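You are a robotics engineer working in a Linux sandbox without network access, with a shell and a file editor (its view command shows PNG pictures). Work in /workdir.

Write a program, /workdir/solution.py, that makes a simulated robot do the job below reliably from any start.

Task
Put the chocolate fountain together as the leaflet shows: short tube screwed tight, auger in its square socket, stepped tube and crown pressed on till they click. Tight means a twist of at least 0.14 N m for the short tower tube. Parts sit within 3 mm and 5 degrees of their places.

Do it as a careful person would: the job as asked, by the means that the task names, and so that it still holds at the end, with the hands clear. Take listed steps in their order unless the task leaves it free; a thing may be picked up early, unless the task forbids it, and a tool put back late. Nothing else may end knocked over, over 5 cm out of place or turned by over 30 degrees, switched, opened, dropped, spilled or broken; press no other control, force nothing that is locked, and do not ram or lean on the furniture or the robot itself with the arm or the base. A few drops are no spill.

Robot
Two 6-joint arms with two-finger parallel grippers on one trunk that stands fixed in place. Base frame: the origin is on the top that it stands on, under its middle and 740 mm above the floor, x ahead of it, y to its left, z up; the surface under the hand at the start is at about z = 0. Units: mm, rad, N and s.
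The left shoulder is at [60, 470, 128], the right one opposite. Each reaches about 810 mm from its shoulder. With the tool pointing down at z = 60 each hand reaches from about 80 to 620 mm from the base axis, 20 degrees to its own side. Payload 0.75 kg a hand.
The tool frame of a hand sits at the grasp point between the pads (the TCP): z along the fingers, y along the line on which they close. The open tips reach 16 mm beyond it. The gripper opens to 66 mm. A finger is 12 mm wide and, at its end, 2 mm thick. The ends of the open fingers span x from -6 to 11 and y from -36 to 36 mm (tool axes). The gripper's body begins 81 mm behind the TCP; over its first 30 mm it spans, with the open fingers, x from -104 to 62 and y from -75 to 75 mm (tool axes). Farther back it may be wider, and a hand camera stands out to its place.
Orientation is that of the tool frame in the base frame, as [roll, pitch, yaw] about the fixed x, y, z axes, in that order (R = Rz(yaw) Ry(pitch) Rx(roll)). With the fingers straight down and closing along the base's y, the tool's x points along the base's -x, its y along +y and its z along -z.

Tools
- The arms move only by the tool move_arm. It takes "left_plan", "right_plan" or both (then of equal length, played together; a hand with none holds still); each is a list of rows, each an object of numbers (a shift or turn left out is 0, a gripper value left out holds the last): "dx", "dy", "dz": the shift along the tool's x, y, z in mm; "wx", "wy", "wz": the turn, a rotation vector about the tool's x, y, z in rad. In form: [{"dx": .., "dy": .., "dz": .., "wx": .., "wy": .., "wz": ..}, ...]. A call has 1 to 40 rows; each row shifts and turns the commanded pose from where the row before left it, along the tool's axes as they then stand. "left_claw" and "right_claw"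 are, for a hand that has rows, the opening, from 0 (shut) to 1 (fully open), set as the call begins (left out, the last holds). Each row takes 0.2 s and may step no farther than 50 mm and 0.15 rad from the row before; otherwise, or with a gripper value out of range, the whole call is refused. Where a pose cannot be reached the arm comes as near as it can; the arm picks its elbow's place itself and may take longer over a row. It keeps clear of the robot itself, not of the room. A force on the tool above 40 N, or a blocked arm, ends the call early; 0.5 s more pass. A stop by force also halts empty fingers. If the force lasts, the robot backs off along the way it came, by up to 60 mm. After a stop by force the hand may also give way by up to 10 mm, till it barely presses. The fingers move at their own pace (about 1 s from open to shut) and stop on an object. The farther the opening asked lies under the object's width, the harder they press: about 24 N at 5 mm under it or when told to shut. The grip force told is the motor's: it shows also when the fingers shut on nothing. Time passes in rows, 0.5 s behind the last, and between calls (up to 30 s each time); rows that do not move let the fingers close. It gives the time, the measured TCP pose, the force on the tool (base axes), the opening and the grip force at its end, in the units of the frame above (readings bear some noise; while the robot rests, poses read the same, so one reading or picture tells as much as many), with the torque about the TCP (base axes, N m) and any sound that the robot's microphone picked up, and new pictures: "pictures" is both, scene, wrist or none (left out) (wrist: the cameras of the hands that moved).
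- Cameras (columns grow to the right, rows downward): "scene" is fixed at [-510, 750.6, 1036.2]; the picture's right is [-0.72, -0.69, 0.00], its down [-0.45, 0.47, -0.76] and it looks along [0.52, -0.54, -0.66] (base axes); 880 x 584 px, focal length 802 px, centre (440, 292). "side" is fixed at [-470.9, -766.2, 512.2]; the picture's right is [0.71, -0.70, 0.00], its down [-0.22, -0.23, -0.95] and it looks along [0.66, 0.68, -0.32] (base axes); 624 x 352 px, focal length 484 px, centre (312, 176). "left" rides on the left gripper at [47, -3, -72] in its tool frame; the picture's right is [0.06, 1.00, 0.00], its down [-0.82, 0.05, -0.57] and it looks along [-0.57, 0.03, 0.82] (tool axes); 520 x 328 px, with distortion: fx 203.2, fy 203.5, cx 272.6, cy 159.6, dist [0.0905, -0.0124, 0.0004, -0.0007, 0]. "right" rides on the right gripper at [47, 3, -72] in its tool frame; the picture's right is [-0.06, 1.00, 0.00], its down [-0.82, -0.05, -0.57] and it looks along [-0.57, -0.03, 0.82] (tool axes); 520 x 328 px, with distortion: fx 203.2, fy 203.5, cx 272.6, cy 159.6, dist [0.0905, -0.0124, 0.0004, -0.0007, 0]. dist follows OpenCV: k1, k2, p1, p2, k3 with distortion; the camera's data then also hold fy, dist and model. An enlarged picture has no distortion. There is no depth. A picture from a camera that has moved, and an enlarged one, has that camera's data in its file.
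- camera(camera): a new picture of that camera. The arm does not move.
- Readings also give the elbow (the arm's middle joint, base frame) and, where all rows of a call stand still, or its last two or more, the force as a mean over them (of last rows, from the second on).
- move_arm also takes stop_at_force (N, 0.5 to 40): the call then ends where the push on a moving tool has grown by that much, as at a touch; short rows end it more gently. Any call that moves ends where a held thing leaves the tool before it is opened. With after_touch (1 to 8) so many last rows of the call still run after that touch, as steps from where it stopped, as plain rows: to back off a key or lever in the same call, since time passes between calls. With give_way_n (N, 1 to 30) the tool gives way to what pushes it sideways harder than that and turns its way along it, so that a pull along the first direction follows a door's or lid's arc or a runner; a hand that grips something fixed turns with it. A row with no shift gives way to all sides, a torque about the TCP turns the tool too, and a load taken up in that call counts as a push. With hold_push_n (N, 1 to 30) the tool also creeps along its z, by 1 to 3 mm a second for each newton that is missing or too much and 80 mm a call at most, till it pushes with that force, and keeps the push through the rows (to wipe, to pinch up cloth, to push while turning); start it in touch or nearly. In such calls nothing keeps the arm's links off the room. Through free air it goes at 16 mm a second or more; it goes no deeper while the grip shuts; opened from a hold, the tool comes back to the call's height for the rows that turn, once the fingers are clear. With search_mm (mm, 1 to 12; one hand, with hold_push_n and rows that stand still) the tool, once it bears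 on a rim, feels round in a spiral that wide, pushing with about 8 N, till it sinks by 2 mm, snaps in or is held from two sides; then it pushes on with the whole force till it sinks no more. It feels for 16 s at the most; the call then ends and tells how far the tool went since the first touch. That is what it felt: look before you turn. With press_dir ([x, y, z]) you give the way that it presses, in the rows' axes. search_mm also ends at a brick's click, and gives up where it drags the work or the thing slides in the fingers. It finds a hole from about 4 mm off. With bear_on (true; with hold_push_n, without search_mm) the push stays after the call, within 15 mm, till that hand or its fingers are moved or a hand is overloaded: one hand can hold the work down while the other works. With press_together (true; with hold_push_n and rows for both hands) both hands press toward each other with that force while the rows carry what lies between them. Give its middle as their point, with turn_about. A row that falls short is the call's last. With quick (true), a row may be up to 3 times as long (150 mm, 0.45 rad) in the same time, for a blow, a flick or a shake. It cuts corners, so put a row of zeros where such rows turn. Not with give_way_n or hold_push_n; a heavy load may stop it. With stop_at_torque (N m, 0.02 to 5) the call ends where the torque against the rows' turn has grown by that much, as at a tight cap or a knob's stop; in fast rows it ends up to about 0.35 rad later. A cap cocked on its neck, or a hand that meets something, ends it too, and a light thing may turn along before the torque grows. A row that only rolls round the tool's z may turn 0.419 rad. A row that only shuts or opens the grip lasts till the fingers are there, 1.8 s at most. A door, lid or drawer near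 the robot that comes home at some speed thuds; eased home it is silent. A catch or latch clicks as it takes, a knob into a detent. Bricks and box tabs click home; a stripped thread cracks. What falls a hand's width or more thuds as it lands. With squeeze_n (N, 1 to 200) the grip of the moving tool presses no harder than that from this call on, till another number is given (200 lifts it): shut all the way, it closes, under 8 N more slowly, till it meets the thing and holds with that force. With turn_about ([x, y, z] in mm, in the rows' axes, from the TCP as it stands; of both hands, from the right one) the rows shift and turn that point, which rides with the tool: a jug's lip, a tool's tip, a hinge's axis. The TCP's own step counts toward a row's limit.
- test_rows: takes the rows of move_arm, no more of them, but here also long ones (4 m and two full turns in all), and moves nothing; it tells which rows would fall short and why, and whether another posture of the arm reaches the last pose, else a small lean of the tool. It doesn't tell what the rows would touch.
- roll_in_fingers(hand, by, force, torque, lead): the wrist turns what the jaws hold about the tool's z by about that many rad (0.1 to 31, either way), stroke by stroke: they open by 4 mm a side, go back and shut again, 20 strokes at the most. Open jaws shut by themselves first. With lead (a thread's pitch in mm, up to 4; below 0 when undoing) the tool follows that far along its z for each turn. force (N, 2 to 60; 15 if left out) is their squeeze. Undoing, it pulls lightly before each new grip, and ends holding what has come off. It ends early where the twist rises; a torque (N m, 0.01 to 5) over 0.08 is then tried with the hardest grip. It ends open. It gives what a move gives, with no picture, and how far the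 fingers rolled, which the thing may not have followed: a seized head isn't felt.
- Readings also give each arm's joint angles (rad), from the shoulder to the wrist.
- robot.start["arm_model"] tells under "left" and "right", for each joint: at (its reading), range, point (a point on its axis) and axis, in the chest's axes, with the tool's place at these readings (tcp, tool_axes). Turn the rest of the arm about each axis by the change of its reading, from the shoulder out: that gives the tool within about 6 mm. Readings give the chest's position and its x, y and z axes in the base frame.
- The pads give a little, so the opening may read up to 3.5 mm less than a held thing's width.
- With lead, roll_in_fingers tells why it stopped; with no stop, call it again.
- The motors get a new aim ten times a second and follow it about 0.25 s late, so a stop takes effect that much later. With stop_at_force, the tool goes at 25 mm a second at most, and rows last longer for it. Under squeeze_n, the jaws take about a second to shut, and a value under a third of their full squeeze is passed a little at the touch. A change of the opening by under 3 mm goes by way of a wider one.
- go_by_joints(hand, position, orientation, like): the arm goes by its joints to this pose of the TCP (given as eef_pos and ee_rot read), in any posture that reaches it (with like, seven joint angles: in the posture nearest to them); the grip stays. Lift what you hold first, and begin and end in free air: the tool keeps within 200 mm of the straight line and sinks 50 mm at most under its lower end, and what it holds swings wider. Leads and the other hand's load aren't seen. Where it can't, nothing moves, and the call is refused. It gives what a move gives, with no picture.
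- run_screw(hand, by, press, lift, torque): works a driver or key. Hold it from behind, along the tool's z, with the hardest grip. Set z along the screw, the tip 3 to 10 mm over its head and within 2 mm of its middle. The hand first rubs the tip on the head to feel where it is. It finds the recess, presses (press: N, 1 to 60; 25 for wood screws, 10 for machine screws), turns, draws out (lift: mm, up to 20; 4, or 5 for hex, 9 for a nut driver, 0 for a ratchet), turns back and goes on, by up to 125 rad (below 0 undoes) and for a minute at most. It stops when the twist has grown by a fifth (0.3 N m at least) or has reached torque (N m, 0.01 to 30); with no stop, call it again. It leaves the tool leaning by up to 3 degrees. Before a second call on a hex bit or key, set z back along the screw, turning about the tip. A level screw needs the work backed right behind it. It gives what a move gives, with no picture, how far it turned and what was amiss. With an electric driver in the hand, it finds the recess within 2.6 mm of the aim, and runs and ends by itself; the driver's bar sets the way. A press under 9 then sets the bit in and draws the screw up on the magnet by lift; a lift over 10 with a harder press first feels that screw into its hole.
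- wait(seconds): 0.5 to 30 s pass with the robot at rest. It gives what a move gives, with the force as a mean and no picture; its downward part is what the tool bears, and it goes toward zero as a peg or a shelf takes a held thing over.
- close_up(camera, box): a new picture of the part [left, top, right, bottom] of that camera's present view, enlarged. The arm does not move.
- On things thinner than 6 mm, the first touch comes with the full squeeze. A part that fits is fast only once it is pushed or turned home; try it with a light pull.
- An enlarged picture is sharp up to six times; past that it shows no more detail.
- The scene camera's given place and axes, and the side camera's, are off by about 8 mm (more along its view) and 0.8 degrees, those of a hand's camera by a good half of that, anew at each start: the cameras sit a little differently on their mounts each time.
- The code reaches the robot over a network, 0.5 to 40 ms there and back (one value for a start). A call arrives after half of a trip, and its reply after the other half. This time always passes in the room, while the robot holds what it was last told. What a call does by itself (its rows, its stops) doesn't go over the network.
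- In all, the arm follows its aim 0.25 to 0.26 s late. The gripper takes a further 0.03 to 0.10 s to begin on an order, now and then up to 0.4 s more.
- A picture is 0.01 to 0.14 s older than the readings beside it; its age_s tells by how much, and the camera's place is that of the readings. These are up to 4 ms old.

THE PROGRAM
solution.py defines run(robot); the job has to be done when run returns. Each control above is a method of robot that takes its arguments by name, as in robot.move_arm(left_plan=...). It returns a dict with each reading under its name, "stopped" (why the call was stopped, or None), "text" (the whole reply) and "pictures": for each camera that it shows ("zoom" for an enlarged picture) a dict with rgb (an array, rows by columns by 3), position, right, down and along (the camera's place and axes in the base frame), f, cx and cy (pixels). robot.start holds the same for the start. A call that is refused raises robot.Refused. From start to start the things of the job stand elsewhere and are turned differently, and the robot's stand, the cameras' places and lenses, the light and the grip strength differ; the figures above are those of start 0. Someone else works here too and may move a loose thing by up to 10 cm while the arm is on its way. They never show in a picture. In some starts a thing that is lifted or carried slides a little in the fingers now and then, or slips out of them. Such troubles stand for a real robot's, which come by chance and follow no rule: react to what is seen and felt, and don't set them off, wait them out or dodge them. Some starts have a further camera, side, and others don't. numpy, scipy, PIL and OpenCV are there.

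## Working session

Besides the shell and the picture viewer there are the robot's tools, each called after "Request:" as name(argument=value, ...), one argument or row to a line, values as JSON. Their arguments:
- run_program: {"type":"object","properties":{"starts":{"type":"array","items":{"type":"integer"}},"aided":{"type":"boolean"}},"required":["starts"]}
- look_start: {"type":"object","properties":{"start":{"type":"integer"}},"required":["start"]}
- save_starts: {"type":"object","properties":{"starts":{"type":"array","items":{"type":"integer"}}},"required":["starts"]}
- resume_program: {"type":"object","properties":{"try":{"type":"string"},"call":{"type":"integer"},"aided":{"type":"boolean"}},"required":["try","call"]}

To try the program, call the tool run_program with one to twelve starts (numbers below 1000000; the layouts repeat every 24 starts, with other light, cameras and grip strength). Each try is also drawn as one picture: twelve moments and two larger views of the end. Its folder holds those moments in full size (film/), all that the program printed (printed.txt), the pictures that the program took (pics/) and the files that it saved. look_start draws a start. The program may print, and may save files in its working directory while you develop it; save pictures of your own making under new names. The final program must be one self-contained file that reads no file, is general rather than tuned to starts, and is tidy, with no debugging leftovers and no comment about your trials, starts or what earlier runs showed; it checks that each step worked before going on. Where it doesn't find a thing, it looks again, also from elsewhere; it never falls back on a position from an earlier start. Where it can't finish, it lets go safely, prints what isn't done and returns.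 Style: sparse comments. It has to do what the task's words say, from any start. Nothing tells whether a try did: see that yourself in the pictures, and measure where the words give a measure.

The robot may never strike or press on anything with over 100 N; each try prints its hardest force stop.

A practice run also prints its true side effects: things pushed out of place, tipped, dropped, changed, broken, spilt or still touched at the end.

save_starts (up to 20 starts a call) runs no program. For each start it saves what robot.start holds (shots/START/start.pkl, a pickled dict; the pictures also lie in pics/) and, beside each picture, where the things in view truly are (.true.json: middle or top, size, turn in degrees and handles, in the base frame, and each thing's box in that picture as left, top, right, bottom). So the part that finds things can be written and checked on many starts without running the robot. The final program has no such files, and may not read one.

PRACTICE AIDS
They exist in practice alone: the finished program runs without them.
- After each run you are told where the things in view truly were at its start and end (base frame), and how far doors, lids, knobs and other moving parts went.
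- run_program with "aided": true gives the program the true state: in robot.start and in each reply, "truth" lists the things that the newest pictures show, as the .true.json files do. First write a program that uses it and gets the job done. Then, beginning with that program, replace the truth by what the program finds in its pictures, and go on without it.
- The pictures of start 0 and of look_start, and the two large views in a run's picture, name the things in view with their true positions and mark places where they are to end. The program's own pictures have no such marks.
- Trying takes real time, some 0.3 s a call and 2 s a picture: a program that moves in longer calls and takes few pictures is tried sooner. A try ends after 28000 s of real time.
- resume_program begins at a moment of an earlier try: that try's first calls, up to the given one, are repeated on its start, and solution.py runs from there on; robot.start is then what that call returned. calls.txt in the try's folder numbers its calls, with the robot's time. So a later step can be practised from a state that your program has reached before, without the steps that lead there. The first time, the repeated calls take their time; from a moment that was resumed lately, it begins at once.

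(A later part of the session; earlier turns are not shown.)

Request:
run_program(
  starts=[68,17,19,15,14,12,21,23,3,5,7,9],
  aided=true,
)

```text
start 68: the program ran to its end; ended at 22 s after 13 calls; force stops 0; side effects: none; picture: runs/036_start68/film.png
truly, at the start (base frame, mm): fountain auger middle [162.0, -157.0, 101.0], turned -115.0 degrees; large fountain tier middle [355.0, 386.0, 21.0], turned -170.0 degrees; middle fountain tier middle [506.0, -244.0, 19.0], turned 83.0 degrees; small fountain tier middle [287.0, -383.0, 17.0], turned -173.0 degrees; short tower tube middle [184.0, -261.0, 38.0], turned 98.0 degrees; stepped tower tube middle [259.0, 202.0, 56.0], turned 79.0 degrees; fountain crown middle [158.0, 331.0, 16.0], turned 94.0 degrees; fountain base middle [300.0, 50.0, 52.0], turned -90.0 degrees; auger stand middle [162.0, -157.0, 11.0], turned -115.0 degrees
truly, at the end (base frame, mm): fountain auger middle [162.0, -157.0, 101.0], turned -115.0 degrees; large fountain tier middle [355.0, 386.0, 21.0], turned -170.0 degrees; middle fountain tier middle [506.0, -244.0, 19.0], turned 83.0 degrees; small fountain tier middle [287.0, -383.0, 17.0], turned -173.0 degrees; short tower tube middle [184.0, -261.0, 38.0], turned 98.0 degrees; stepped tower tube middle [259.0, 202.0, 56.0], turned 79.0 degrees; fountain crown middle [158.0, 331.0, 16.0], turned 94.0 degrees; fountain leaflet middle [577.0, 349.0, 133.0], turned -92.0 degrees

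start 17: the program ran to its end; ended at 24 s after 12 calls; force stops 0; side effects: none; picture: runs/036_start17/film.png
truly, at the start (base frame, mm): fountain auger middle [121.0, -207.0, 101.0], turned -123.0 degrees; large fountain tier middle [343.0, 286.0, 21.0], turned -86.0 degrees; middle fountain tier middle [379.0, -165.0, 19.0], turned 179.0 degrees; small fountain tier middle [188.0, -362.0, 17.0], turned 80.0 degrees; short tower tube middle [11.0, 110.0, 38.0], turned -154.0 degrees; stepped tower tube middle [102.0, 288.0, 56.0], turned -53.0 degrees; fountain crown middle [213.0, 376.0, 16.0], turned -89.0 degrees; fountain base middle [250.0, 50.0, 52.0], turned -90.0 degrees; auger stand middle [121.0, -207.0, 11.0], turned -123.0 degrees; fountain leaflet middle [551.0, 368.0, 133.0], turned -89.0 degrees
truly, at the end (base frame, mm): fountain auger middle [121.0, -207.0, 101.0], turned -123.0 degrees; large fountain tier middle [343.0, 286.0, 21.0], turned -86.0 degrees; middle fountain tier middle [379.0, -165.0, 19.0], turned 179.0 degrees; small fountain tier middle [188.0, -362.0, 17.0], turned 80.0 degrees; short tower tube middle [11.0, 110.0, 38.0], turned -154.0 degrees; stepped tower tube middle [102.0, 288.0, 56.0], turned -53.0 degrees; fountain crown middle [213.0, 376.0, 16.0], turned -89.0 degrees; fountain leaflet middle [551.0, 368.0, 133.0], turned -89.0 degrees

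start 19: the program ran to its end; ended at 21 s after 12 calls; force stops 0; side effects: none; picture: runs/036_start19/film.png
truly, at the start (base frame, mm): fountain auger middle [257.0, -214.0, 101.0], turned -87.0 degrees; large fountain tier middle [339.0, 223.0, 21.0], turned 178.0 degrees; middle fountain tier middle [426.0, -215.0, 19.0], turned -178.0 degrees; small fountain tier middle [461.0, -459.0, 17.0], turned -40.0 degrees; short tower tube middle [1.0, -211.0, 38.0], turned 167.0 degrees; stepped tower tube middle [120.0, 158.0, 56.0], turned 175.0 degrees; fountain crown middle [198.0, 418.0, 16.0], turned 44.0 degrees; fountain base middle [300.0, 0.0, 52.0], turned -90.0 degrees; auger stand middle [257.0, -214.0, 11.0], turned -87.0 degrees; fountain leaflet middle [577.0, 307.0, 133.0], turned -92.0 degrees
truly, at the end (base frame, mm): fountain auger middle [257.0, -214.0, 101.0], turned -87.0 degrees; large fountain tier middle [339.0, 223.0, 21.0], turned 178.0 degrees; middle fountain tier middle [426.0, -215.0, 19.0], turned -178.0 degrees; small fountain tier middle [461.0, -459.0, 17.0], turned -40.0 degrees; short tower tube middle [1.0, -211.0, 38.0], turned 167.0 degrees; stepped tower tube middle [120.0, 158.0, 56.0], turned 175.0 degrees; fountain crown middle [198.0, 418.0, 16.0], turned 44.0 degrees

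start 15: the program ran to its end; ended at 20 s after 12 calls; force stops 0; side effects: none; picture: runs/036_start15/film.png
truly, at the start (base frame, mm): fountain auger middle [257.0, -336.0, 101.0], turned -99.0 degrees; large fountain tier middle [289.0, 343.0, 21.0], turned -89.0 degrees; middle fountain tier middle [40.0, -175.0, 19.0], turned 42.0 degrees; small fountain tier middle [417.0, -263.0, 17.0], turned 75.0 degrees; short tower tube middle [95.0, -31.0, 38.0], turned 65.0 degrees; stepped tower tube middle [298.0, 161.0, 56.0], turned 20.0 degrees; fountain crown middle [62.0, 308.0, 16.0], turned 160.0 degrees; fountain base middle [300.0, -50.0, 52.0], turned -90.0 degrees; auger stand middle [257.0, -336.0, 11.0], turned -99.0 degrees; fountain leaflet middle [568.0, 214.0, 133.0], turned -89.0 degrees
truly, at the end (base frame, mm): fountain auger middle [257.0, -336.0, 101.0], turned -99.0 degrees; large fountain tier middle [289.0, 343.0, 21.0], turned -89.0 degrees; middle fountain tier middle [40.0, -175.0, 19.0], turned 42.0 degrees; small fountain tier middle [417.0, -263.0, 17.0], turned 75.0 degrees; short tower tube middle [95.0, -31.0, 38.0], turned 65.0 degrees; stepped tower tube middle [298.0, 161.0, 56.0], turned 20.0 degrees; fountain crown middle [62.0, 308.0, 16.0], turned 160.0 degrees; auger stand middle [257.0, -336.0, 11.0], turned -99.0 degrees

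start 14: the program ran to its end; ended at 5 s after 5 calls; force stops 0; side effects: none; picture: runs/036_start14/film.png
truly, at the start (base frame, mm): fountain auger middle [270.0, -262.0, 101.0], turned -72.0 degrees; large fountain tier middle [254.0, 220.0, 21.0], turned -91.0 degrees; middle fountain tier middle [422.0, -214.0, 19.0], turned 42.0 degrees; small fountain tier middle [133.0, -286.0, 17.0], turned 14.0 degrees; short tower tube middle [221.0, -155.0, 38.0], turned 114.0 degrees; stepped tower tube middle [227.0, 396.0, 56.0], turned 53.0 degrees; fountain crown middle [45.0, 125.0, 16.0], turned -153.0 degrees; fountain leaflet middle [579.0, 330.0, 133.0], turned -89.0 degrees; auger stand middle [270.0, -262.0, 11.0], turned -72.0 degrees
truly, at the end (base frame, mm): fountain auger middle [270.0, -262.0, 101.0], turned -72.0 degrees; large fountain tier middle [254.0, 220.0, 21.0], turned -91.0 degrees; middle fountain tier middle [422.0, -214.0, 19.0], turned 42.0 degrees; small fountain tier middle [133.0, -286.0, 17.0], turned 14.0 degrees; short tower tube middle [221.0, -155.0, 38.0], turned 114.0 degrees; stepped tower tube middle [227.0, 396.0, 56.0], turned 53.0 degrees; fountain crown middle [45.0, 125.0, 16.0], turned -153.0 degrees; auger stand middle [270.0, -262.0, 11.0], turned -72.0 degrees; fountain leaflet middle [579.0, 330.0, 133.0], turned -89.0 degrees

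start 12: the program ran to its end; ended at 25 s after 12 calls; force stops 0; side effects: none; picture: runs/036_start12/film.png
truly, at the start (base frame, mm): fountain auger middle [178.0, -197.0, 101.0], turned -84.0 degrees; large fountain tier middle [217.0, 292.0, 21.0], turned -178.0 degrees; middle fountain tier middle [329.0, -192.0, 19.0], turned 166.0 degrees; small fountain tier middle [221.0, -350.0, 17.0], turned 153.0 degrees; short tower tube middle [54.0, -167.0, 38.0], turned -49.0 degrees; stepped tower tube middle [89.0, 66.0, 56.0], turned -107.0 degrees; fountain crown middle [343.0, 220.0, 16.0], turned 153.0 degrees; fountain base middle [250.0, 50.0, 52.0], turned -90.0 degrees; auger stand middle [178.0, -197.0, 11.0], turned -84.0 degrees; fountain leaflet middle [527.0, 354.0, 133.0], turned -90.0 degrees
truly, at the end (base frame, mm): fountain auger middle [178.0, -197.0, 101.0], turned -84.0 degrees; large fountain tier middle [217.0, 292.0, 21.0], turned -178.0 degrees; middle fountain tier middle [329.0, -192.0, 19.0], turned 166.0 degrees; small fountain tier middle [221.0, -350.0, 17.0], turned 153.0 degrees; short tower tube middle [54.0, -167.0, 38.0], turned -49.0 degrees; stepped tower tube middle [89.0, 66.0, 56.0], turned -107.0 degrees; fountain crown middle [343.0, 220.0, 16.0], turned 153.0 degrees; fountain leaflet middle [527.0, 354.0, 133.0], turned -90.0 degrees

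start 21: the program ran to its end; ended at 16 s after 11 calls; force stops 0; side effects: none; picture: runs/036_start21/film.png
truly, at the start (base frame, mm): fountain auger middle [104.0, -353.0, 101.0], turned -90.0 degrees; large fountain tier middle [182.0, 149.0, 21.0], turned -91.0 degrees; middle fountain tier middle [375.0, -239.0, 19.0], turned -97.0 degrees; small fountain tier middle [232.0, -285.0, 17.0], turned 70.0 degrees; short tower tube middle [19.0, -255.0, 38.0], turned 161.0 degrees; stepped tower tube middle [408.0, -16.0, 56.0], turned 129.0 degrees; fountain crown middle [329.0, 193.0, 16.0], turned 68.0 degrees; fountain leaflet middle [492.0, 324.0, 133.0], turned -90.0 degrees; auger stand middle [104.0, -353.0, 11.0], turned -90.0 degrees; fountain base middle [250.0, -50.0, 52.0], turned -90.0 degrees
truly, at the end (base frame, mm): fountain auger middle [104.0, -353.0, 101.0], turned -90.0 degrees; large fountain tier middle [182.0, 149.0, 21.0], turned -91.0 degrees; middle fountain tier middle [375.0, -239.0, 19.0], turned -97.0 degrees; small fountain tier middle [232.0, -285.0, 17.0], turned 70.0 degrees; short tower tube middle [19.0, -255.0, 38.0], turned 161.0 degrees; stepped tower tube middle [408.0, -16.0, 56.0], turned 129.0 degrees; fountain crown middle [329.0, 193.0, 16.0], turned 68.0 degrees; fountain leaflet middle [492.0, 324.0, 133.0], turned -90.0 degrees; auger stand middle [104.0, -353.0, 11.0], turned -90.0 degrees

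start 23: the program ran to its end; ended at 17 s after 12 calls; force stops 0; side effects: none; picture: runs/036_start23/film.png
truly, at the start (base frame, mm): fountain auger middle [194.0, -369.0, 101.0], turned -92.0 degrees; large fountain tier middle [177.0, 173.0, 21.0], turned 151.0 degrees; middle fountain tier middle [337.0, -296.0, 19.0], turned -48.0 degrees; small fountain tier middle [426.0, -489.0, 17.0], turned -61.0 degrees; short tower tube middle [148.0, -98.0, 38.0], turned 146.0 degrees; stepped tower tube middle [494.0, -82.0, 56.0], turned -156.0 degrees; fountain crown middle [223.0, 372.0, 16.0], turned -6.0 degrees; auger stand middle [194.0, -369.0, 11.0], turned -92.0 degrees; fountain base middle [300.0, -50.0, 52.0], turned -90.0 degrees; fountain leaflet middle [521.0, 309.0, 133.0], turned -79.0 degrees
truly, at the end (base frame, mm): fountain auger middle [194.0, -369.0, 101.0], turned -92.0 degrees; large fountain tier middle [177.0, 173.0, 21.0], turned 151.0 degrees; middle fountain tier middle [337.0, -296.0, 19.0], turned -48.0 degrees; small fountain tier middle [426.0, -489.0, 17.0], turned -61.0 degrees; short tower tube middle [148.0, -98.0, 38.0], turned 146.0 degrees; stepped tower tube middle [494.0, -82.0, 56.0], turned -156.0 degrees; fountain crown middle [223.0, 372.0, 16.0], turned -6.0 degrees; auger stand middle [194.0, -369.0, 11.0], turned -92.0 degrees; fountain leaflet middle [521.0, 309.0, 133.0], turned -79.0 degrees

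start 3: the program ran to its end; ended at 18 s after 11 calls; force stops 0; side effects: none; picture: runs/036_start3/film.png
truly, at the start (base frame, mm): fountain auger middle [87.0, -116.0, 101.0], turned -75.0 degrees; large fountain tier middle [287.0, 288.0, 21.0], turned -105.0 degrees; middle fountain tier middle [478.0, -182.0, 19.0], turned 80.0 degrees; small fountain tier middle [207.0, -153.0, 17.0], turned 7.0 degrees; short tower tube middle [157.0, -295.0, 38.0], turned -137.0 degrees; stepped tower tube middle [100.0, 46.0, 56.0], turned -96.0 degrees; fountain crown middle [107.0, 172.0, 16.0], turned 89.0 degrees; auger stand middle [87.0, -116.0, 11.0], turned -75.0 degrees; fountain base middle [300.0, 50.0, 52.0], turned -90.0 degrees; fountain leaflet middle [573.0, 246.0, 133.0], turned -88.0 degrees
truly, at the end (base frame, mm): fountain auger middle [87.0, -116.0, 101.0], turned -75.0 degrees; large fountain tier middle [287.0, 288.0, 21.0], turned -105.0 degrees; middle fountain tier middle [478.0, -182.0, 19.0], turned 80.0 degrees; small fountain tier middle [207.0, -153.0, 17.0], turned 7.0 degrees; short tower tube middle [157.0, -295.0, 38.0], turned -137.0 degrees; stepped tower tube middle [100.0, 46.0, 56.0], turned -96.0 degrees; fountain crown middle [107.0, 172.0, 16.0], turned 89.0 degrees

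start 5: the program ran to its end; ended at 22 s after 12 calls; force stops 0; side effects: none; picture: runs/036_start5/film.png
truly, at the start (base frame, mm): fountain auger middle [98.0, -260.0, 101.0], turned -99.0 degrees; large fountain tier middle [310.0, 267.0, 21.0], turned -84.0 degrees; middle fountain tier middle [453.0, -196.0, 19.0], turned 83.0 degrees; small fountain tier middle [243.0, -438.0, 17.0], turned -90.0 degrees; short tower tube middle [213.0, -167.0, 38.0], turned -87.0 degrees; stepped tower tube middle [171.0, 156.0, 56.0], turned 53.0 degrees; fountain crown middle [133.0, 288.0, 16.0], turned 94.0 degrees; fountain base middle [300.0, 0.0, 52.0], turned -90.0 degrees; fountain leaflet middle [580.0, 295.0, 133.0], turned -92.0 degrees; auger stand middle [98.0, -260.0, 11.0], turned -99.0 degrees
truly, at the end (base frame, mm): fountain auger middle [98.0, -260.0, 101.0], turned -99.0 degrees; large fountain tier middle [310.0, 267.0, 21.0], turned -84.0 degrees; middle fountain tier middle [453.0, -196.0, 19.0], turned 83.0 degrees; small fountain tier middle [243.0, -438.0, 17.0], turned -90.0 degrees; short tower tube middle [213.0, -167.0, 38.0], turned -87.0 degrees; stepped tower tube middle [171.0, 156.0, 56.0], turned 53.0 degrees; fountain crown middle [133.0, 288.0, 16.0], turned 94.0 degrees

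start 7: the program ran to its end; ended at 21 s after 12 calls; force stops 0; side effects: none; picture: runs/036_start7/film.png
truly, at the start (base frame, mm): fountain auger middle [224.0, -252.0, 101.0], turned -123.0 degrees; large fountain tier middle [341.0, 395.0, 21.0], turned -105.0 degrees; middle fountain tier middle [453.0, -205.0, 19.0], turned 79.0 degrees; small fountain tier middle [421.0, -431.0, 17.0], turned 130.0 degrees; short tower tube middle [10.0, -113.0, 38.0], turned -60.0 degrees; stepped tower tube middle [483.0, -8.0, 56.0], turned -132.0 degrees; fountain crown middle [263.0, 246.0, 16.0], turned -91.0 degrees; auger stand middle [224.0, -252.0, 11.0], turned -123.0 degrees; fountain base middle [300.0, 0.0, 52.0], turned -90.0 degrees; fountain leaflet middle [595.0, 298.0, 133.0], turned -93.0 degrees
truly, at the end (base frame, mm): fountain auger middle [224.0, -252.0, 101.0], turned -123.0 degrees; large fountain tier middle [341.0, 395.0, 21.0], turned -105.0 degrees; middle fountain tier middle [453.0, -205.0, 19.0], turned 79.0 degrees; small fountain tier middle [421.0, -431.0, 17.0], turned 130.0 degrees; short tower tube middle [10.0, -113.0, 38.0], turned -60.0 degrees; stepped tower tube middle [483.0, -8.0, 56.0], turned -132.0 degrees; fountain crown middle [263.0, 246.0, 16.0], turned -91.0 degrees; auger stand middle [224.0, -252.0, 11.0], turned -123.0 degrees

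start 9: the program ran to its end; ended at 17 s after 12 calls; force stops 0; side effects: none; picture: runs/036_start9/film.png
truly, at the start (base frame, mm): fountain auger middle [135.0, -332.0, 101.0], turned -111.0 degrees; large fountain tier middle [315.0, 212.0, 21.0], turned 80.0 degrees; middle fountain tier middle [458.0, -283.0, 19.0], turned -86.0 degrees; small fountain tier middle [297.0, -368.0, 17.0], turned 71.0 degrees; short tower tube middle [272.0, -257.0, 38.0], turned 174.0 degrees; stepped tower tube middle [159.0, 159.0, 56.0], turned -27.0 degrees; fountain crown middle [197.0, 358.0, 16.0], turned -79.0 degrees; auger stand middle [135.0, -332.0, 11.0], turned -111.0 degrees; fountain base middle [300.0, -50.0, 52.0], turned -90.0 degrees; fountain leaflet middle [557.0, 174.0, 133.0], turned -102.0 degrees
truly, at the end (base frame, mm): fountain auger middle [135.0, -332.0, 101.0], turned -111.0 degrees; large fountain tier middle [315.0, 212.0, 21.0], turned 80.0 degrees; middle fountain tier middle [458.0, -283.0, 19.0], turned -86.0 degrees; small fountain tier middle [297.0, -368.0, 17.0], turned 71.0 degrees; short tower tube middle [272.0, -257.0, 38.0], turned 174.0 degrees; stepped tower tube middle [159.0, 159.0, 56.0], turned -27.0 degrees; fountain crown middle [197.0, 358.0, 16.0], turned -79.0 degrees; auger stand middle [135.0, -332.0, 11.0], turned -111.0 degrees
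```

```bash
cd /workdir/runs; grep -H "CHOSE\|fall short" 036_start68/log.txt 036_start17/log.txt 036_start7/log.txt | cut -c1-200; grep -h CHOSE 036*/log.txt | grep -vc "rejected 0"; grep -h CHOSE 036*/log.txt | wc -l
```

```text
036_start68/log.txt:CHOSE  short tube [ 184. -261.    0.] right h=43 pitch=25 put=True rejected 0 6s
036_start68/log.txt:CHOSE  auger [ 162. -157.    5.] right h=180 pitch=45 put=True rejected 0 9s
036_start68/log.txt:CHOSE  large tier [355. 386.   0.] left h=36 pitch=58 put=True rejected 0 2s
036_start68/log.txt:CHOSE  stepped tube [259. 202.   0.] left h=55 pitch=35 put=True rejected 0 8s
036_start68/log.txt:CHOSE  middle tier [ 506. -244.    0.] right h=32 pitch=40 put=True rejected 0 5s
036_start68/log.txt:CHOSE  small tier [ 287. -383.    0.] right h=28 pitch=35 put=True rejected 0 3s
036_start68/log.txt:CHOSE  crown [158. 331.   0.] left h=26 pitch=25 put=True rejected 0 3s
036_start68/log.txt:CHOSE LYING crown [111. 339.  22.] left h=26 pitch=35 put=True rejected 0 2s
036_start17/log.txt:CHOSE  short tube [ 11. 110.   0.] left h=43 pitch=0 put=True rejected 0 6s
036_start17/log.txt:CHOSE  auger [ 121. -207.    5.] right h=180 pitch=45 put=True rejected 0 8s
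036_start17/log.txt:CHOSE  large tier [343. 286.   0.] left h=36 pitch=58 put=True rejected 0 2s
036_start17/log.txt:CHOSE  stepped tube [102. 288.   0.] left h=55 pitch=35 put=True rejected 0 5s
036_start17/log.txt:CHOSE  middle tier [ 379. -165.    0.] right h=32 pitch=40 put=True rejected 0 8s
036_start17/log.txt:CHOSE  small tier [ 188. -362.    0.] right h=28 pitch=35 put=True rejected 0 4s
036_start17/log.txt:CHOSE  crown [213. 376.   0.] left h=26 pitch=25 put=True rejected 0 3s
036_start7/log.txt:CHOSE  short tube [  10. -113.    0.] right h=43 pitch=0 put=True rejected 0 7s
036_start7/log.txt:CHOSE  auger [ 224. -252.    5.] right h=180 pitch=35 put=True rejected 0 6s
036_start7/log.txt:CHOSE  large tier [341. 395.   0.] left h=36 pitch=58 put=True rejected 0 2s
036_start7/log.txt:CHOSE  stepped tube [483.  -8.   0.] right h=55 pitch=35 put=True rejected 0 5s
036_start7/log.txt:CHOSE  middle tier [ 453. -205.    0.] right h=32 pitch=40 put=True rejected 0 5s
036_start7/log.txt:CHOSE  small tier [ 421. -431.    0.] right h=28 pitch=25 put=True rejected 0 3s
036_start7/log.txt:CHOSE  crown [263. 246.   0.] left h=26 pitch=25 put=True rejected 0 7s
0
78
```

```bash
cd /workdir/dev && cat final.sh && ./final.sh && wc /workdir/solution.py && diff /workdir/solution.py old/c9/solution_034.py
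```

```text
#!/bin/bash
cd /workdir/dev; cat [a-j]_*.py | grep -vE '^\s*log\(|^\s*print\(step.name, repr' > ../solution.py; python3 -B -c "import sys; sys.path.insert(0,'/workdir'); import solution"; awk 'length > 120 {print FILENAME": "FNR": "length}' ../solution.py; wc -l ../solution.py
2081 ../solution.py
  2081  12997 101142 /workdir/solution.py
774c774
<     def rows(self, path, mm=49., rad=0.148):
---
>     def rows(self, path):
782c782
<             n = int(np.ceil(max(norm(d) / mm, norm(w) / rad, 1e-6)))
---
>             n = int(np.ceil(max(norm(d) / 49, norm(w) / 0.148, 1e-6)))
789,793d788
<     def reaches(self, path):
<         """Whether the robot's own check of its reach and its body lets the arm along the path."""
<         reply = self.cell.call('test_rows', **{self.hand + '_plan': self.rows(path, 500, 2)[0]})
<         return 'fall short' not in reply['text']
< 
1469c1464
<         self.plan, self.missed = None, []
---
>         self.plan = None
1601,1609d1595
<     def allowed(self, step, plan):
<         """Whether the arm gets to the grip and can lift from there, once the other one is parked."""
<         cell, (arm, grip, _) = self.cell, plan
<         cell.park(cell.other(arm))
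<         (p, R), away = self.frame(step.name).carry(grip.p, grip.R), self.approach(step, grip)
<         way = [arm.posture(p + shift, R) for shift in (away, -5 * unit(away), self.lift(step, grip) * UP)]
<         path = all(q is not None for q in way) and cell.route(arm, way[0], (20, 8))
<         return bool(path) and arm.reaches(path[2:-1:3] + way)
< 
1619,1620c1605,1606
<                 misses = sum(norm(p - p0) < 25 and norm(rotvec(R @ R0.T)) < 0.6 for p0, R0 in self.missed)
<                 return way and (way[0] + max(norm(p - arm.chain.shoulder) - 480, 0) / 150 + 5 * misses, way[1])
---
>                 far, cramped = max(norm(p - arm.chain.shoulder) - 480, 0), max(100 - norm(p[:2]), 0)
>                 return way and (way[0] + far / 150 + cramped / 5, way[1])
1626,1631c1612,1614
<             costs = [(cost + way[0] + 0.3 * norm(q - way[1]), plan) for cost, plan, q in plans if way]
<             options += sorted(costs, key=cheapest)[:1]
<         for _, plan in sorted(options, key=cheapest)[:40]:
<             if self.allowed(step, plan):
<                 return plan
<         options = []
---
>             options += [(cost + way[0] + 0.3 * norm(q - way[1]), plan) for cost, plan, q in plans if way]
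>         if options:
>             return min(options, key=cheapest)[1]
1637,1638c1620,1621
<         options = ((cost + meeting[0], plan) for cost, plan in sorted(options, key=cheapest)[:80]
<                    if self.allowed(step, plan) and (meeting := self.meeting(step, plan, takers[plan.arm])))
---
>         options = ((cost + meeting[0], plan) for cost, plan in sorted(options, key=cheapest)[:60]
>                    if (meeting := self.meeting(step, plan, takers[plan.arm])))
1685,1686c1668,1669
<         there = norm(arm.pose()[0] - aim(0)[0]) < 12 and self.spot(arm, step.name)
<         if there:
---
>         seen = self.spot(arm, step.name)
>         if seen:
1689,1690c1672
<         if not there or abs(arm.width - grip.width) > 9:
<             self.missed.append(aim(0))
---
>         if not seen or abs(arm.width - grip.width) > 9:
1700a1683
>         self.cell.park(self.cell.other(arm))
2029c2012
<         while len(troubles) < 14 and all(sum(str(a) == str(b) for b in troubles) < 5 for a in troubles):
---
>         while len(troubles) < 12 and all(sum(str(a) == str(b) for b in troubles) < 3 for a in troubles):
```

Request:
run_program(
  starts=[92,89,71,72,73,74,75,76,77,78,79,80],
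)

```text
start 92: the program ran to its end; ended at 699 s after 471 calls; force stops 0; side effects: none; picture: runs/037_start92/film.png
truly, at the start (base frame, mm): fountain auger middle [162.0, -157.0, 101.0], turned -115.0 degrees; large fountain tier middle [355.0, 386.0, 21.0], turned -170.0 degrees; middle fountain tier middle [506.0, -244.0, 19.0], turned 83.0 degrees; small fountain tier middle [287.0, -383.0, 17.0], turned -173.0 degrees; short tower tube middle [184.0, -261.0, 38.0], turned 98.0 degrees; stepped tower tube middle [259.0, 202.0, 56.0], turned 79.0 degrees; fountain crown middle [158.0, 331.0, 16.0], turned 94.0 degrees; fountain base middle [300.0, 50.0, 52.0], turned -90.0 degrees; auger stand middle [162.0, -157.0, 11.0], turned -115.0 degrees; fountain leaflet middle [577.0, 349.0, 133.0], turned -92.0 degrees
truly, at the end (base frame, mm): fountain auger middle [300.0, 50.0, 174.0], turned -88.0 degrees; large fountain tier middle [300.0, 50.0, 128.0], turned 88.0 degrees; middle fountain tier middle [300.0, 50.0, 174.0], turned 174.0 degrees; small fountain tier middle [300.0, 51.0, 214.0], turned -40.0 degrees; short tower tube middle [300.0, 50.0, 116.0], turned -128.0 degrees; stepped tower tube middle [300.0, 50.0, 197.0], turned 107.0 degrees; fountain crown middle [300.0, 50.0, 257.0], turned -31.0 degrees; fountain leaflet middle [577.0, 349.0, 133.0], turned -92.0 degrees
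The short tube is tightened with 0.47 N m.
The short tube is in place.
The auger is in place.
The large tier is in place.
The stepped tube is in place.
The middle tier is in place.
The small tier is in place.
The crown is in place.

start 89: the program ran to its end; ended at 693 s after 466 calls; force stops 0; side effects: none; picture: runs/037_start89/film.png
truly, at the start (base frame, mm): fountain auger middle [121.0, -207.0, 101.0], turned -123.0 degrees; large fountain tier middle [343.0, 286.0, 21.0], turned -86.0 degrees; middle fountain tier middle [379.0, -165.0, 19.0], turned 179.0 degrees; small fountain tier middle [188.0, -362.0, 17.0], turned 80.0 degrees; short tower tube middle [11.0, 110.0, 38.0], turned -154.0 degrees; stepped tower tube middle [102.0, 288.0, 56.0], turned -53.0 degrees; fountain crown middle [213.0, 376.0, 16.0], turned -89.0 degrees; fountain base middle [250.0, 50.0, 52.0], turned -90.0 degrees; fountain leaflet middle [551.0, 368.0, 133.0], turned -89.0 degrees; auger stand middle [121.0, -207.0, 11.0], turned -123.0 degrees
truly, at the end (base frame, mm): fountain auger middle [250.0, 50.0, 174.0], turned -92.0 degrees; large fountain tier middle [250.0, 50.0, 128.0], turned -132.0 degrees; middle fountain tier middle [250.0, 49.0, 174.0], turned -106.0 degrees; small fountain tier middle [250.0, 51.0, 214.0], turned -18.0 degrees; short tower tube middle [250.0, 50.0, 116.0], turned 30.0 degrees; stepped tower tube middle [250.0, 50.0, 197.0], turned -112.0 degrees; fountain crown middle [250.0, 50.0, 257.0], turned 137.0 degrees; fountain leaflet middle [551.0, 368.0, 133.0], turned -89.0 degrees
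The short tube is tightened with 0.30 N m.
The short tube is in place.
The auger is in place.
The large tier is in place.
The stepped tube is in place.
The middle tier is in place.
The small tier is in place.
The crown is in place.

start 71: the program ran to its end; ended at 643 s after 434 calls; force stops 0; side effects: none; picture: runs/037_start71/film.png
truly, at the start (base frame, mm): fountain auger middle [194.0, -369.0, 101.0], turned -92.0 degrees; large fountain tier middle [177.0, 173.0, 21.0], turned 151.0 degrees; middle fountain tier middle [337.0, -295.0, 19.0], turned -48.0 degrees; small fountain tier middle [426.0, -488.0, 17.0], turned -61.0 degrees; short tower tube middle [148.0, -98.0, 38.0], turned 146.0 degrees; stepped tower tube middle [494.0, -81.0, 56.0], turned -155.0 degrees; fountain crown middle [223.0, 372.0, 16.0], turned -6.0 degrees; fountain base middle [300.0, -50.0, 52.0], turned -90.0 degrees; auger stand middle [194.0, -369.0, 11.0], turned -92.0 degrees; fountain leaflet middle [521.0, 309.0, 133.0], turned -79.0 degrees
truly, at the end (base frame, mm): fountain auger middle [300.0, -50.0, 174.0], turned -92.0 degrees; large fountain tier middle [300.0, -50.0, 128.0], turned 105.0 degrees; middle fountain tier middle [301.0, -49.0, 174.0], turned 23.0 degrees; small fountain tier middle [299.0, -49.0, 214.0], turned 87.0 degrees; short tower tube middle [300.0, -50.0, 116.0], turned -4.0 degrees; stepped tower tube middle [300.0, -50.0, 197.0], turned -154.0 degrees; fountain crown middle [300.0, -50.0, 257.0], turned -127.0 degrees; auger stand middle [192.0, -369.0, 11.0], turned -91.0 degrees; fountain leaflet middle [521.0, 309.0, 133.0], turned -79.0 degrees
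The short tube is tightened with 0.29 N m.
The short tube is in place.
The auger is in place.
The large tier is in place.
The stepped tube is in place.
The middle tier is in place.
The small tier is in place.
The crown is in place.

start 72: the program ran to its end; ended at 735 s after 510 calls; force stops 0; side effects: none; picture: runs/037_start72/film.png
truly, at the start (base frame, mm): fountain auger middle [132.0, -268.0, 101.0], turned -108.0 degrees; large fountain tier middle [355.0, 213.0, 21.0], turned 3.0 degrees; middle fountain tier middle [275.0, -200.0, 19.0], turned -163.0 degrees; small fountain tier middle [431.0, -436.0, 17.0], turned 7.0 degrees; short tower tube middle [445.0, -221.0, 38.0], turned 94.0 degrees; stepped tower tube middle [112.0, -58.0, 56.0], turned -27.0 degrees; fountain crown middle [95.0, 254.0, 16.0], turned 42.0 degrees; fountain base middle [300.0, 0.0, 52.0], turned -90.0 degrees; fountain leaflet middle [562.0, 207.0, 133.0], turned -92.0 degrees; auger stand middle [132.0, -268.0, 11.0], turned -108.0 degrees
truly, at the end (base frame, mm): fountain auger middle [300.0, 1.0, 174.0], turned -90.0 degrees; large fountain tier middle [300.0, 0.0, 128.0], turned 19.0 degrees; middle fountain tier middle [300.0, 0.0, 174.0], turned -103.0 degrees; small fountain tier middle [300.0, 0.0, 214.0], turned 158.0 degrees; short tower tube middle [300.0, 0.0, 116.0], turned -56.0 degrees; stepped tower tube middle [300.0, 0.0, 197.0], turned -74.0 degrees; fountain crown middle [300.0, 0.0, 257.0], turned 147.0 degrees; auger stand middle [132.0, -269.0, 11.0], turned -108.0 degrees
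The short tube is tightened with 0.29 N m.
The short tube is in place.
The auger is in place.
The large tier is in place.
The stepped tube is in place.
The middle tier is in place.
The small tier is in place.
The crown is in place.

start 73: the program ran to its end; ended at 52 s after 36 calls; force stops 1, the hardest at 40 N; side effects: none; picture: runs/037_start73/film.png
truly, at the start (base frame, mm): fountain auger middle [159.0, -334.0, 101.0], turned -114.0 degrees; large fountain tier middle [347.0, 222.0, 21.0], turned -44.0 degrees; middle fountain tier middle [519.0, -161.0, 19.0], turned 16.0 degrees; small fountain tier middle [304.0, -304.0, 17.0], turned 10.0 degrees; short tower tube middle [90.0, -203.0, 38.0], turned -126.0 degrees; stepped tower tube middle [147.0, 256.0, 56.0], turned 92.0 degrees; fountain crown middle [294.0, 397.0, 16.0], turned 128.0 degrees; fountain base middle [300.0, 0.0, 52.0], turned -90.0 degrees; auger stand middle [159.0, -334.0, 11.0], turned -114.0 degrees; fountain leaflet middle [585.0, 317.0, 133.0], turned -91.0 degrees
truly, at the end (base frame, mm): fountain auger middle [159.0, -334.0, 101.0], turned -114.0 degrees; large fountain tier middle [347.0, 222.0, 21.0], turned -44.0 degrees; middle fountain tier middle [519.0, -161.0, 19.0], turned 16.0 degrees; small fountain tier middle [304.0, -304.0, 17.0], turned 10.0 degrees; short tower tube middle [90.0, -203.0, 38.0], turned -126.0 degrees; stepped tower tube middle [147.0, 256.0, 56.0], turned 92.0 degrees; fountain crown middle [294.0, 397.0, 16.0], turned 128.0 degrees; auger stand middle [159.0, -334.0, 11.0], turned -114.0 degrees; fountain leaflet middle [585.0, 317.0, 133.0], turned -91.0 degrees
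Stopped, as the left arm was stopped: stopped in row 13 (left hand): the force on the tool passed its limit at 40 N (the readings are from after the stop); the commanded pose is now the measured one. Not done: short tube, auger, large tier, stepped tube, middle tier, small tier, crown

start 74: the program ran to its end; ended at 710 s after 494 calls; force stops 0; side effects: none; picture: runs/037_start74/film.png
truly, at the start (base frame, mm): fountain auger middle [159.0, -254.0, 101.0], turned -76.0 degrees; large fountain tier middle [294.0, 195.0, 21.0], turned 56.0 degrees; middle fountain tier middle [500.0, -280.0, 19.0], turned 178.0 degrees; small fountain tier middle [334.0, -500.0, 17.0], turned 163.0 degrees; short tower tube middle [143.0, -31.0, 38.0], turned -34.0 degrees; stepped tower tube middle [118.0, 111.0, 56.0], turned 144.0 degrees; fountain crown middle [328.0, 345.0, 16.0], turned 83.0 degrees; fountain base middle [300.0, -50.0, 52.0], turned -90.0 degrees; auger stand middle [159.0, -254.0, 11.0], turned -76.0 degrees; fountain leaflet middle [596.0, 291.0, 133.0], turned -92.0 degrees
truly, at the end (base frame, mm): fountain auger middle [300.0, -50.0, 174.0], turned -90.0 degrees; large fountain tier middle [300.0, -50.0, 128.0], turned 86.0 degrees; middle fountain tier middle [300.0, -50.0, 174.0], turned -122.0 degrees; small fountain tier middle [300.0, -50.0, 214.0], turned -63.0 degrees; short tower tube middle [300.0, -50.0, 116.0], turned 162.0 degrees; stepped tower tube middle [300.0, -50.0, 197.0], turned 100.0 degrees; fountain crown middle [300.0, -50.0, 257.0], turned -38.0 degrees; auger stand middle [159.0, -255.0, 11.0], turned -76.0 degrees
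The short tube is tightened with 0.68 N m.
The short tube is in place.
The auger is in place.
The large tier is in place.
The stepped tube is in place.
The middle tier is in place.
The small tier is in place.
The crown is in place.

start 75: the program ran to its end; ended at 719 s after 481 calls; force stops 0; side effects: none; picture: runs/037_start75/film.png
truly, at the start (base frame, mm): fountain auger middle [87.0, -116.0, 101.0], turned -75.0 degrees; large fountain tier middle [287.0, 288.0, 21.0], turned -105.0 degrees; middle fountain tier middle [478.0, -182.0, 19.0], turned 80.0 degrees; small fountain tier middle [207.0, -153.0, 17.0], turned 7.0 degrees; short tower tube middle [157.0, -295.0, 38.0], turned -137.0 degrees; stepped tower tube middle [100.0, 47.0, 56.0], turned -96.0 degrees; fountain crown middle [107.0, 172.0, 16.0], turned 89.0 degrees; fountain base middle [300.0, 50.0, 52.0], turned -90.0 degrees; auger stand middle [87.0, -116.0, 11.0], turned -75.0 degrees; fountain leaflet middle [573.0, 246.0, 133.0], turned -88.0 degrees
truly, at the end (base frame, mm): fountain auger middle [300.0, 50.0, 174.0], turned -178.0 degrees; large fountain tier middle [301.0, 50.0, 128.0], turned -149.0 degrees; middle fountain tier middle [300.0, 50.0, 174.0], turned 156.0 degrees; small fountain tier middle [300.0, 51.0, 214.0], turned -86.0 degrees; short tower tube middle [300.0, 50.0, 116.0], turned -60.0 degrees; stepped tower tube middle [300.0, 50.0, 197.0], turned -46.0 degrees; fountain crown middle [300.0, 50.0, 257.0], turned 180.0 degrees
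The short tube is tightened with 0.30 N m.
The short tube is in place.
The auger is in place.
The large tier is in place.
The stepped tube is in place.
The middle tier is in place.
The small tier is in place.
The crown is in place.

start 76: the program ran to its end; ended at 812 s after 532 calls; force stops 0; side effects: none; picture: runs/037_start76/film.png
truly, at the start (base frame, mm): fountain auger middle [137.0, -176.0, 101.0], turned -114.0 degrees; large fountain tier middle [296.0, 230.0, 21.0], turned 172.0 degrees; middle fountain tier middle [368.0, -227.0, 19.0], turned 132.0 degrees; small fountain tier middle [388.0, -400.0, 17.0], turned -139.0 degrees; short tower tube middle [502.0, -297.0, 38.0], turned 82.0 degrees; stepped tower tube middle [253.0, 365.0, 56.0], turned 28.0 degrees; fountain crown middle [114.0, 284.0, 16.0], turned 106.0 degrees; fountain base middle [300.0, 0.0, 52.0], turned -90.0 degrees; auger stand middle [137.0, -176.0, 11.0], turned -114.0 degrees; fountain leaflet middle [545.0, 314.0, 133.0], turned -92.0 degrees
truly, at the end (base frame, mm): fountain auger middle [300.0, 0.0, 174.0], turned -90.0 degrees; large fountain tier middle [300.0, 0.0, 128.0], turned 124.0 degrees; middle fountain tier middle [300.0, 0.0, 174.0], turned -164.0 degrees; small fountain tier middle [300.0, 1.0, 214.0], turned -9.0 degrees; short tower tube middle [300.0, 0.0, 116.0], turned -42.0 degrees; stepped tower tube middle [300.0, 0.0, 197.0], turned -97.0 degrees; fountain crown middle [300.0, 0.0, 257.0], turned -149.0 degrees; fountain leaflet middle [545.0, 314.0, 133.0], turned -92.0 degrees
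Setback with the short tube: the short tube is not where it was.
Setback with the short tube: the short tube does not show in the hand.
The short tube is tightened with 0.69 N m.
The short tube is in place.
The auger is in place.
The large tier is in place.
The stepped tube is in place.
The middle tier is in place.
The small tier is in place.
The crown is in place.

start 77: the program ran to its end; ended at 677 s after 457 calls; force stops 0; side effects: none; picture: runs/037_start77/film.png
truly, at the start (base frame, mm): fountain auger middle [98.0, -260.0, 101.0], turned -99.0 degrees; large fountain tier middle [310.0, 267.0, 21.0], turned -84.0 degrees; middle fountain tier middle [453.0, -196.0, 19.0], turned 83.0 degrees; small fountain tier middle [243.0, -438.0, 17.0], turned -90.0 degrees; short tower tube middle [213.0, -167.0, 38.0], turned -87.0 degrees; stepped tower tube middle [171.0, 156.0, 56.0], turned 53.0 degrees; fountain crown middle [133.0, 288.0, 16.0], turned 94.0 degrees; fountain base middle [300.0, 0.0, 52.0], turned -90.0 degrees; auger stand middle [98.0, -260.0, 11.0], turned -99.0 degrees; fountain leaflet middle [580.0, 295.0, 133.0], turned -92.0 degrees
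truly, at the end (base frame, mm): fountain auger middle [300.0, 1.0, 174.0], turned -90.0 degrees; large fountain tier middle [300.0, 0.0, 128.0], turned -56.0 degrees; middle fountain tier middle [299.0, 0.0, 174.0], turned 81.0 degrees; small fountain tier middle [300.0, 1.0, 214.0], turned 56.0 degrees; short tower tube middle [300.0, 0.0, 116.0], turned 97.0 degrees; stepped tower tube middle [300.0, 0.0, 197.0], turned 114.0 degrees; fountain crown middle [300.0, 0.0, 257.0], turned -160.0 degrees
The short tube is tightened with 0.30 N m.
The short tube is in place.
The auger is in place.
The large tier is in place.
The stepped tube is in place.
Setback with the middle tier: the middle tier is not where it was.
The middle tier is in place.
The small tier is in place.
The crown is in place.

start 78: the program ran to its end; ended at 691 s after 484 calls; force stops 0; side effects: none; picture: runs/037_start78/film.png
truly, at the start (base frame, mm): fountain auger middle [284.0, -207.0, 101.0], turned -60.0 degrees; large fountain tier middle [335.0, 292.0, 21.0], turned -41.0 degrees; middle fountain tier middle [525.0, -141.0, 19.0], turned 3.0 degrees; small fountain tier middle [306.0, -420.0, 17.0], turned -34.0 degrees; short tower tube middle [130.0, 104.0, 38.0], turned 157.0 degrees; stepped tower tube middle [119.0, 19.0, 56.0], turned -153.0 degrees; fountain crown middle [41.0, 295.0, 16.0], turned -167.0 degrees; fountain base middle [300.0, 0.0, 52.0], turned -90.0 degrees; auger stand middle [284.0, -207.0, 11.0], turned -60.0 degrees; fountain leaflet middle [582.0, 286.0, 133.0], turned -90.0 degrees
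truly, at the end (base frame, mm): fountain auger middle [300.0, 0.0, 174.0], turned -1.0 degrees; large fountain tier middle [300.0, 0.0, 128.0], turned -118.0 degrees; middle fountain tier middle [300.0, 0.0, 174.0], turned 48.0 degrees; small fountain tier middle [300.0, 0.0, 214.0], turned 113.0 degrees; short tower tube middle [300.0, 0.0, 116.0], turned -37.0 degrees; stepped tower tube middle [300.0, 0.0, 197.0], turned -108.0 degrees; fountain crown middle [300.0, 0.0, 257.0], turned 117.0 degrees
The short tube is tightened with 0.40 N m.
The short tube is in place.
The auger is in place.
The large tier is in place.
The stepped tube is in place.
The middle tier is in place.
The small tier is in place.
The crown is in place.

start 79: the program ran to its end; ended at 683 s after 479 calls; force stops 0; side effects: none; picture: runs/037_start79/film.png
truly, at the start (base frame, mm): fountain auger middle [224.0, -252.0, 101.0], turned -123.0 degrees; large fountain tier middle [341.0, 394.0, 21.0], turned -105.0 degrees; middle fountain tier middle [453.0, -205.0, 19.0], turned 79.0 degrees; small fountain tier middle [421.0, -432.0, 17.0], turned 130.0 degrees; short tower tube middle [10.0, -113.0, 38.0], turned -60.0 degrees; stepped tower tube middle [483.0, -8.0, 56.0], turned -132.0 degrees; fountain crown middle [263.0, 246.0, 16.0], turned -91.0 degrees; fountain base middle [300.0, 0.0, 52.0], turned -90.0 degrees; auger stand middle [224.0, -252.0, 11.0], turned -123.0 degrees; fountain leaflet middle [595.0, 298.0, 133.0], turned -93.0 degrees
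truly, at the end (base frame, mm): fountain auger middle [300.0, 0.0, 174.0], turned -90.0 degrees; large fountain tier middle [300.0, -1.0, 128.0], turned 149.0 degrees; middle fountain tier middle [300.0, 0.0, 174.0], turned 138.0 degrees; small fountain tier middle [300.0, 1.0, 214.0], turned -82.0 degrees; stepped tower tube middle [300.0, 0.0, 197.0], turned -147.0 degrees; fountain crown middle [300.0, 0.0, 257.0], turned 171.0 degrees; auger stand middle [223.0, -253.0, 11.0], turned -123.0 degrees
The short tube is tightened with 0.42 N m.
The short tube is in place.
The auger is in place.
The large tier is in place.
The stepped tube is in place.
The middle tier is in place.
The small tier is in place.
Setback with the crown: the crown is not where it was.
The crown is in place.

start 80: the program ran to its end; ended at 696 s after 468 calls; force stops 0; side effects: none; picture: runs/037_start80/film.png
truly, at the start (base frame, mm): fountain auger middle [197.0, -263.0, 101.0], turned -86.0 degrees; large fountain tier middle [348.0, 347.0, 21.0], turned -153.0 degrees; middle fountain tier middle [390.0, -210.0, 19.0], turned 36.0 degrees; small fountain tier middle [259.0, -435.0, 17.0], turned -57.0 degrees; short tower tube middle [167.0, -152.0, 38.0], turned -178.0 degrees; stepped tower tube middle [210.0, 529.0, 56.0], turned -34.0 degrees; fountain crown middle [178.0, 305.0, 16.0], turned -30.0 degrees; fountain base middle [300.0, 50.0, 52.0], turned -90.0 degrees; auger stand middle [197.0, -263.0, 11.0], turned -86.0 degrees; fountain leaflet middle [596.0, 303.0, 133.0], turned -89.0 degrees
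truly, at the end (base frame, mm): fountain auger middle [300.0, 50.0, 174.0], turned -88.0 degrees; large fountain tier middle [300.0, 50.0, 128.0], turned 132.0 degrees; middle fountain tier middle [299.0, 50.0, 174.0], turned 126.0 degrees; small fountain tier middle [300.0, 50.0, 214.0], turned 84.0 degrees; short tower tube middle [300.0, 50.0, 116.0], turned 66.0 degrees; stepped tower tube middle [300.0, 50.0, 197.0], turned 159.0 degrees; fountain crown middle [300.0, 50.0, 257.0], turned -118.0 degrees; auger stand middle [196.0, -265.0, 11.0], turned -86.0 degrees
The short tube is tightened with 0.54 N m.
The short tube is in place.
The auger is in place.
The large tier is in place.
The stepped tube is in place.
The middle tier is in place.
The small tier is in place.
The crown is in place.
```

```bash
cp /workdir/solution.py /workdir/dev/old/c9/solution_037.py; cd /workdir/runs/037_start73; ls . pics film; cut -c1-330 calls.txt; cat printed.txt
```

```text
.:
calls.txt
film
film.png
pics
printed.txt
solution.py

film:
00_0s.png
01_5s.png
02_8s.png
03_9s.png
04_16s.png
05_25s.png
06_25s.png
07_33s.png
08_40s.png
09_46s.png
10_52s.png
11_52s.png

pics:
000_left.json
000_left.png
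000_right.json
000_right.png
000_scene.json
000_scene.png
000_side.json
000_side.png
006_scene.json
006_scene.png
007_zoom.json
007_zoom.png
008_scene.json
008_scene.png
009_side.json
009_side.png
011_zoom.json
011_zoom.png
012_left.json
012_left.png
015_zoom.json
015_zoom.png
016_left.json
016_left.png
018_zoom.json
018_zoom.png
019_left.json
019_left.png
022_zoom.json
022_zoom.png
023_left.json
023_left.png
025_zoom.json
025_zoom.png
026_left.json
026_left.png
029_zoom.json
029_zoom.png
030_left.json
030_left.png
033_zoom.json
033_zoom.png
034_left.json
034_left.png
035_zoom.json
035_zoom.png
037_left.json
037_left.png
1 1.5 s move_arm
2 3.8 s move_arm
3 5.1 s move_arm
4 8.3 s move_arm
5 8.3 s camera
6 8.6 s close_up
7 8.8 s camera
8 9.0 s camera
9 12.0 s move_arm
10 12.0 s close_up
11 12.1 s camera
12 15.5 s move_arm
13 15.6 s close_up
14 15.7 s camera
15 19.2 s move_arm
16 19.2 s close_up
17 19.5 s camera
18 25.5 s move_arm
19 25.5 s close_up
20 25.7 s camera
21 30.0 s move_arm
22 30.0 s close_up
23 30.2 s camera
24 33.5 s move_arm
25 33.5 s close_up
26 33.6 s camera
27 39.9 s move_arm
28 39.9 s close_up
29 40.0 s camera
30 40.1 s close_up
31 42.6 s move_arm
32 42.6 s camera
33 46.0 s move_arm
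34 47.5 s move_arm
35 50.5 s move_arm
36 52.1 s move_arm
Stopped, as the left arm was stopped: stopped in row 13 (left hand): the force on the tool passed its limit at 40 N (the readings are from after the stop); the commanded pose is now the measured one. Not done: short tube, auger, large tier, stepped tube, middle tier, small tier, crown
```

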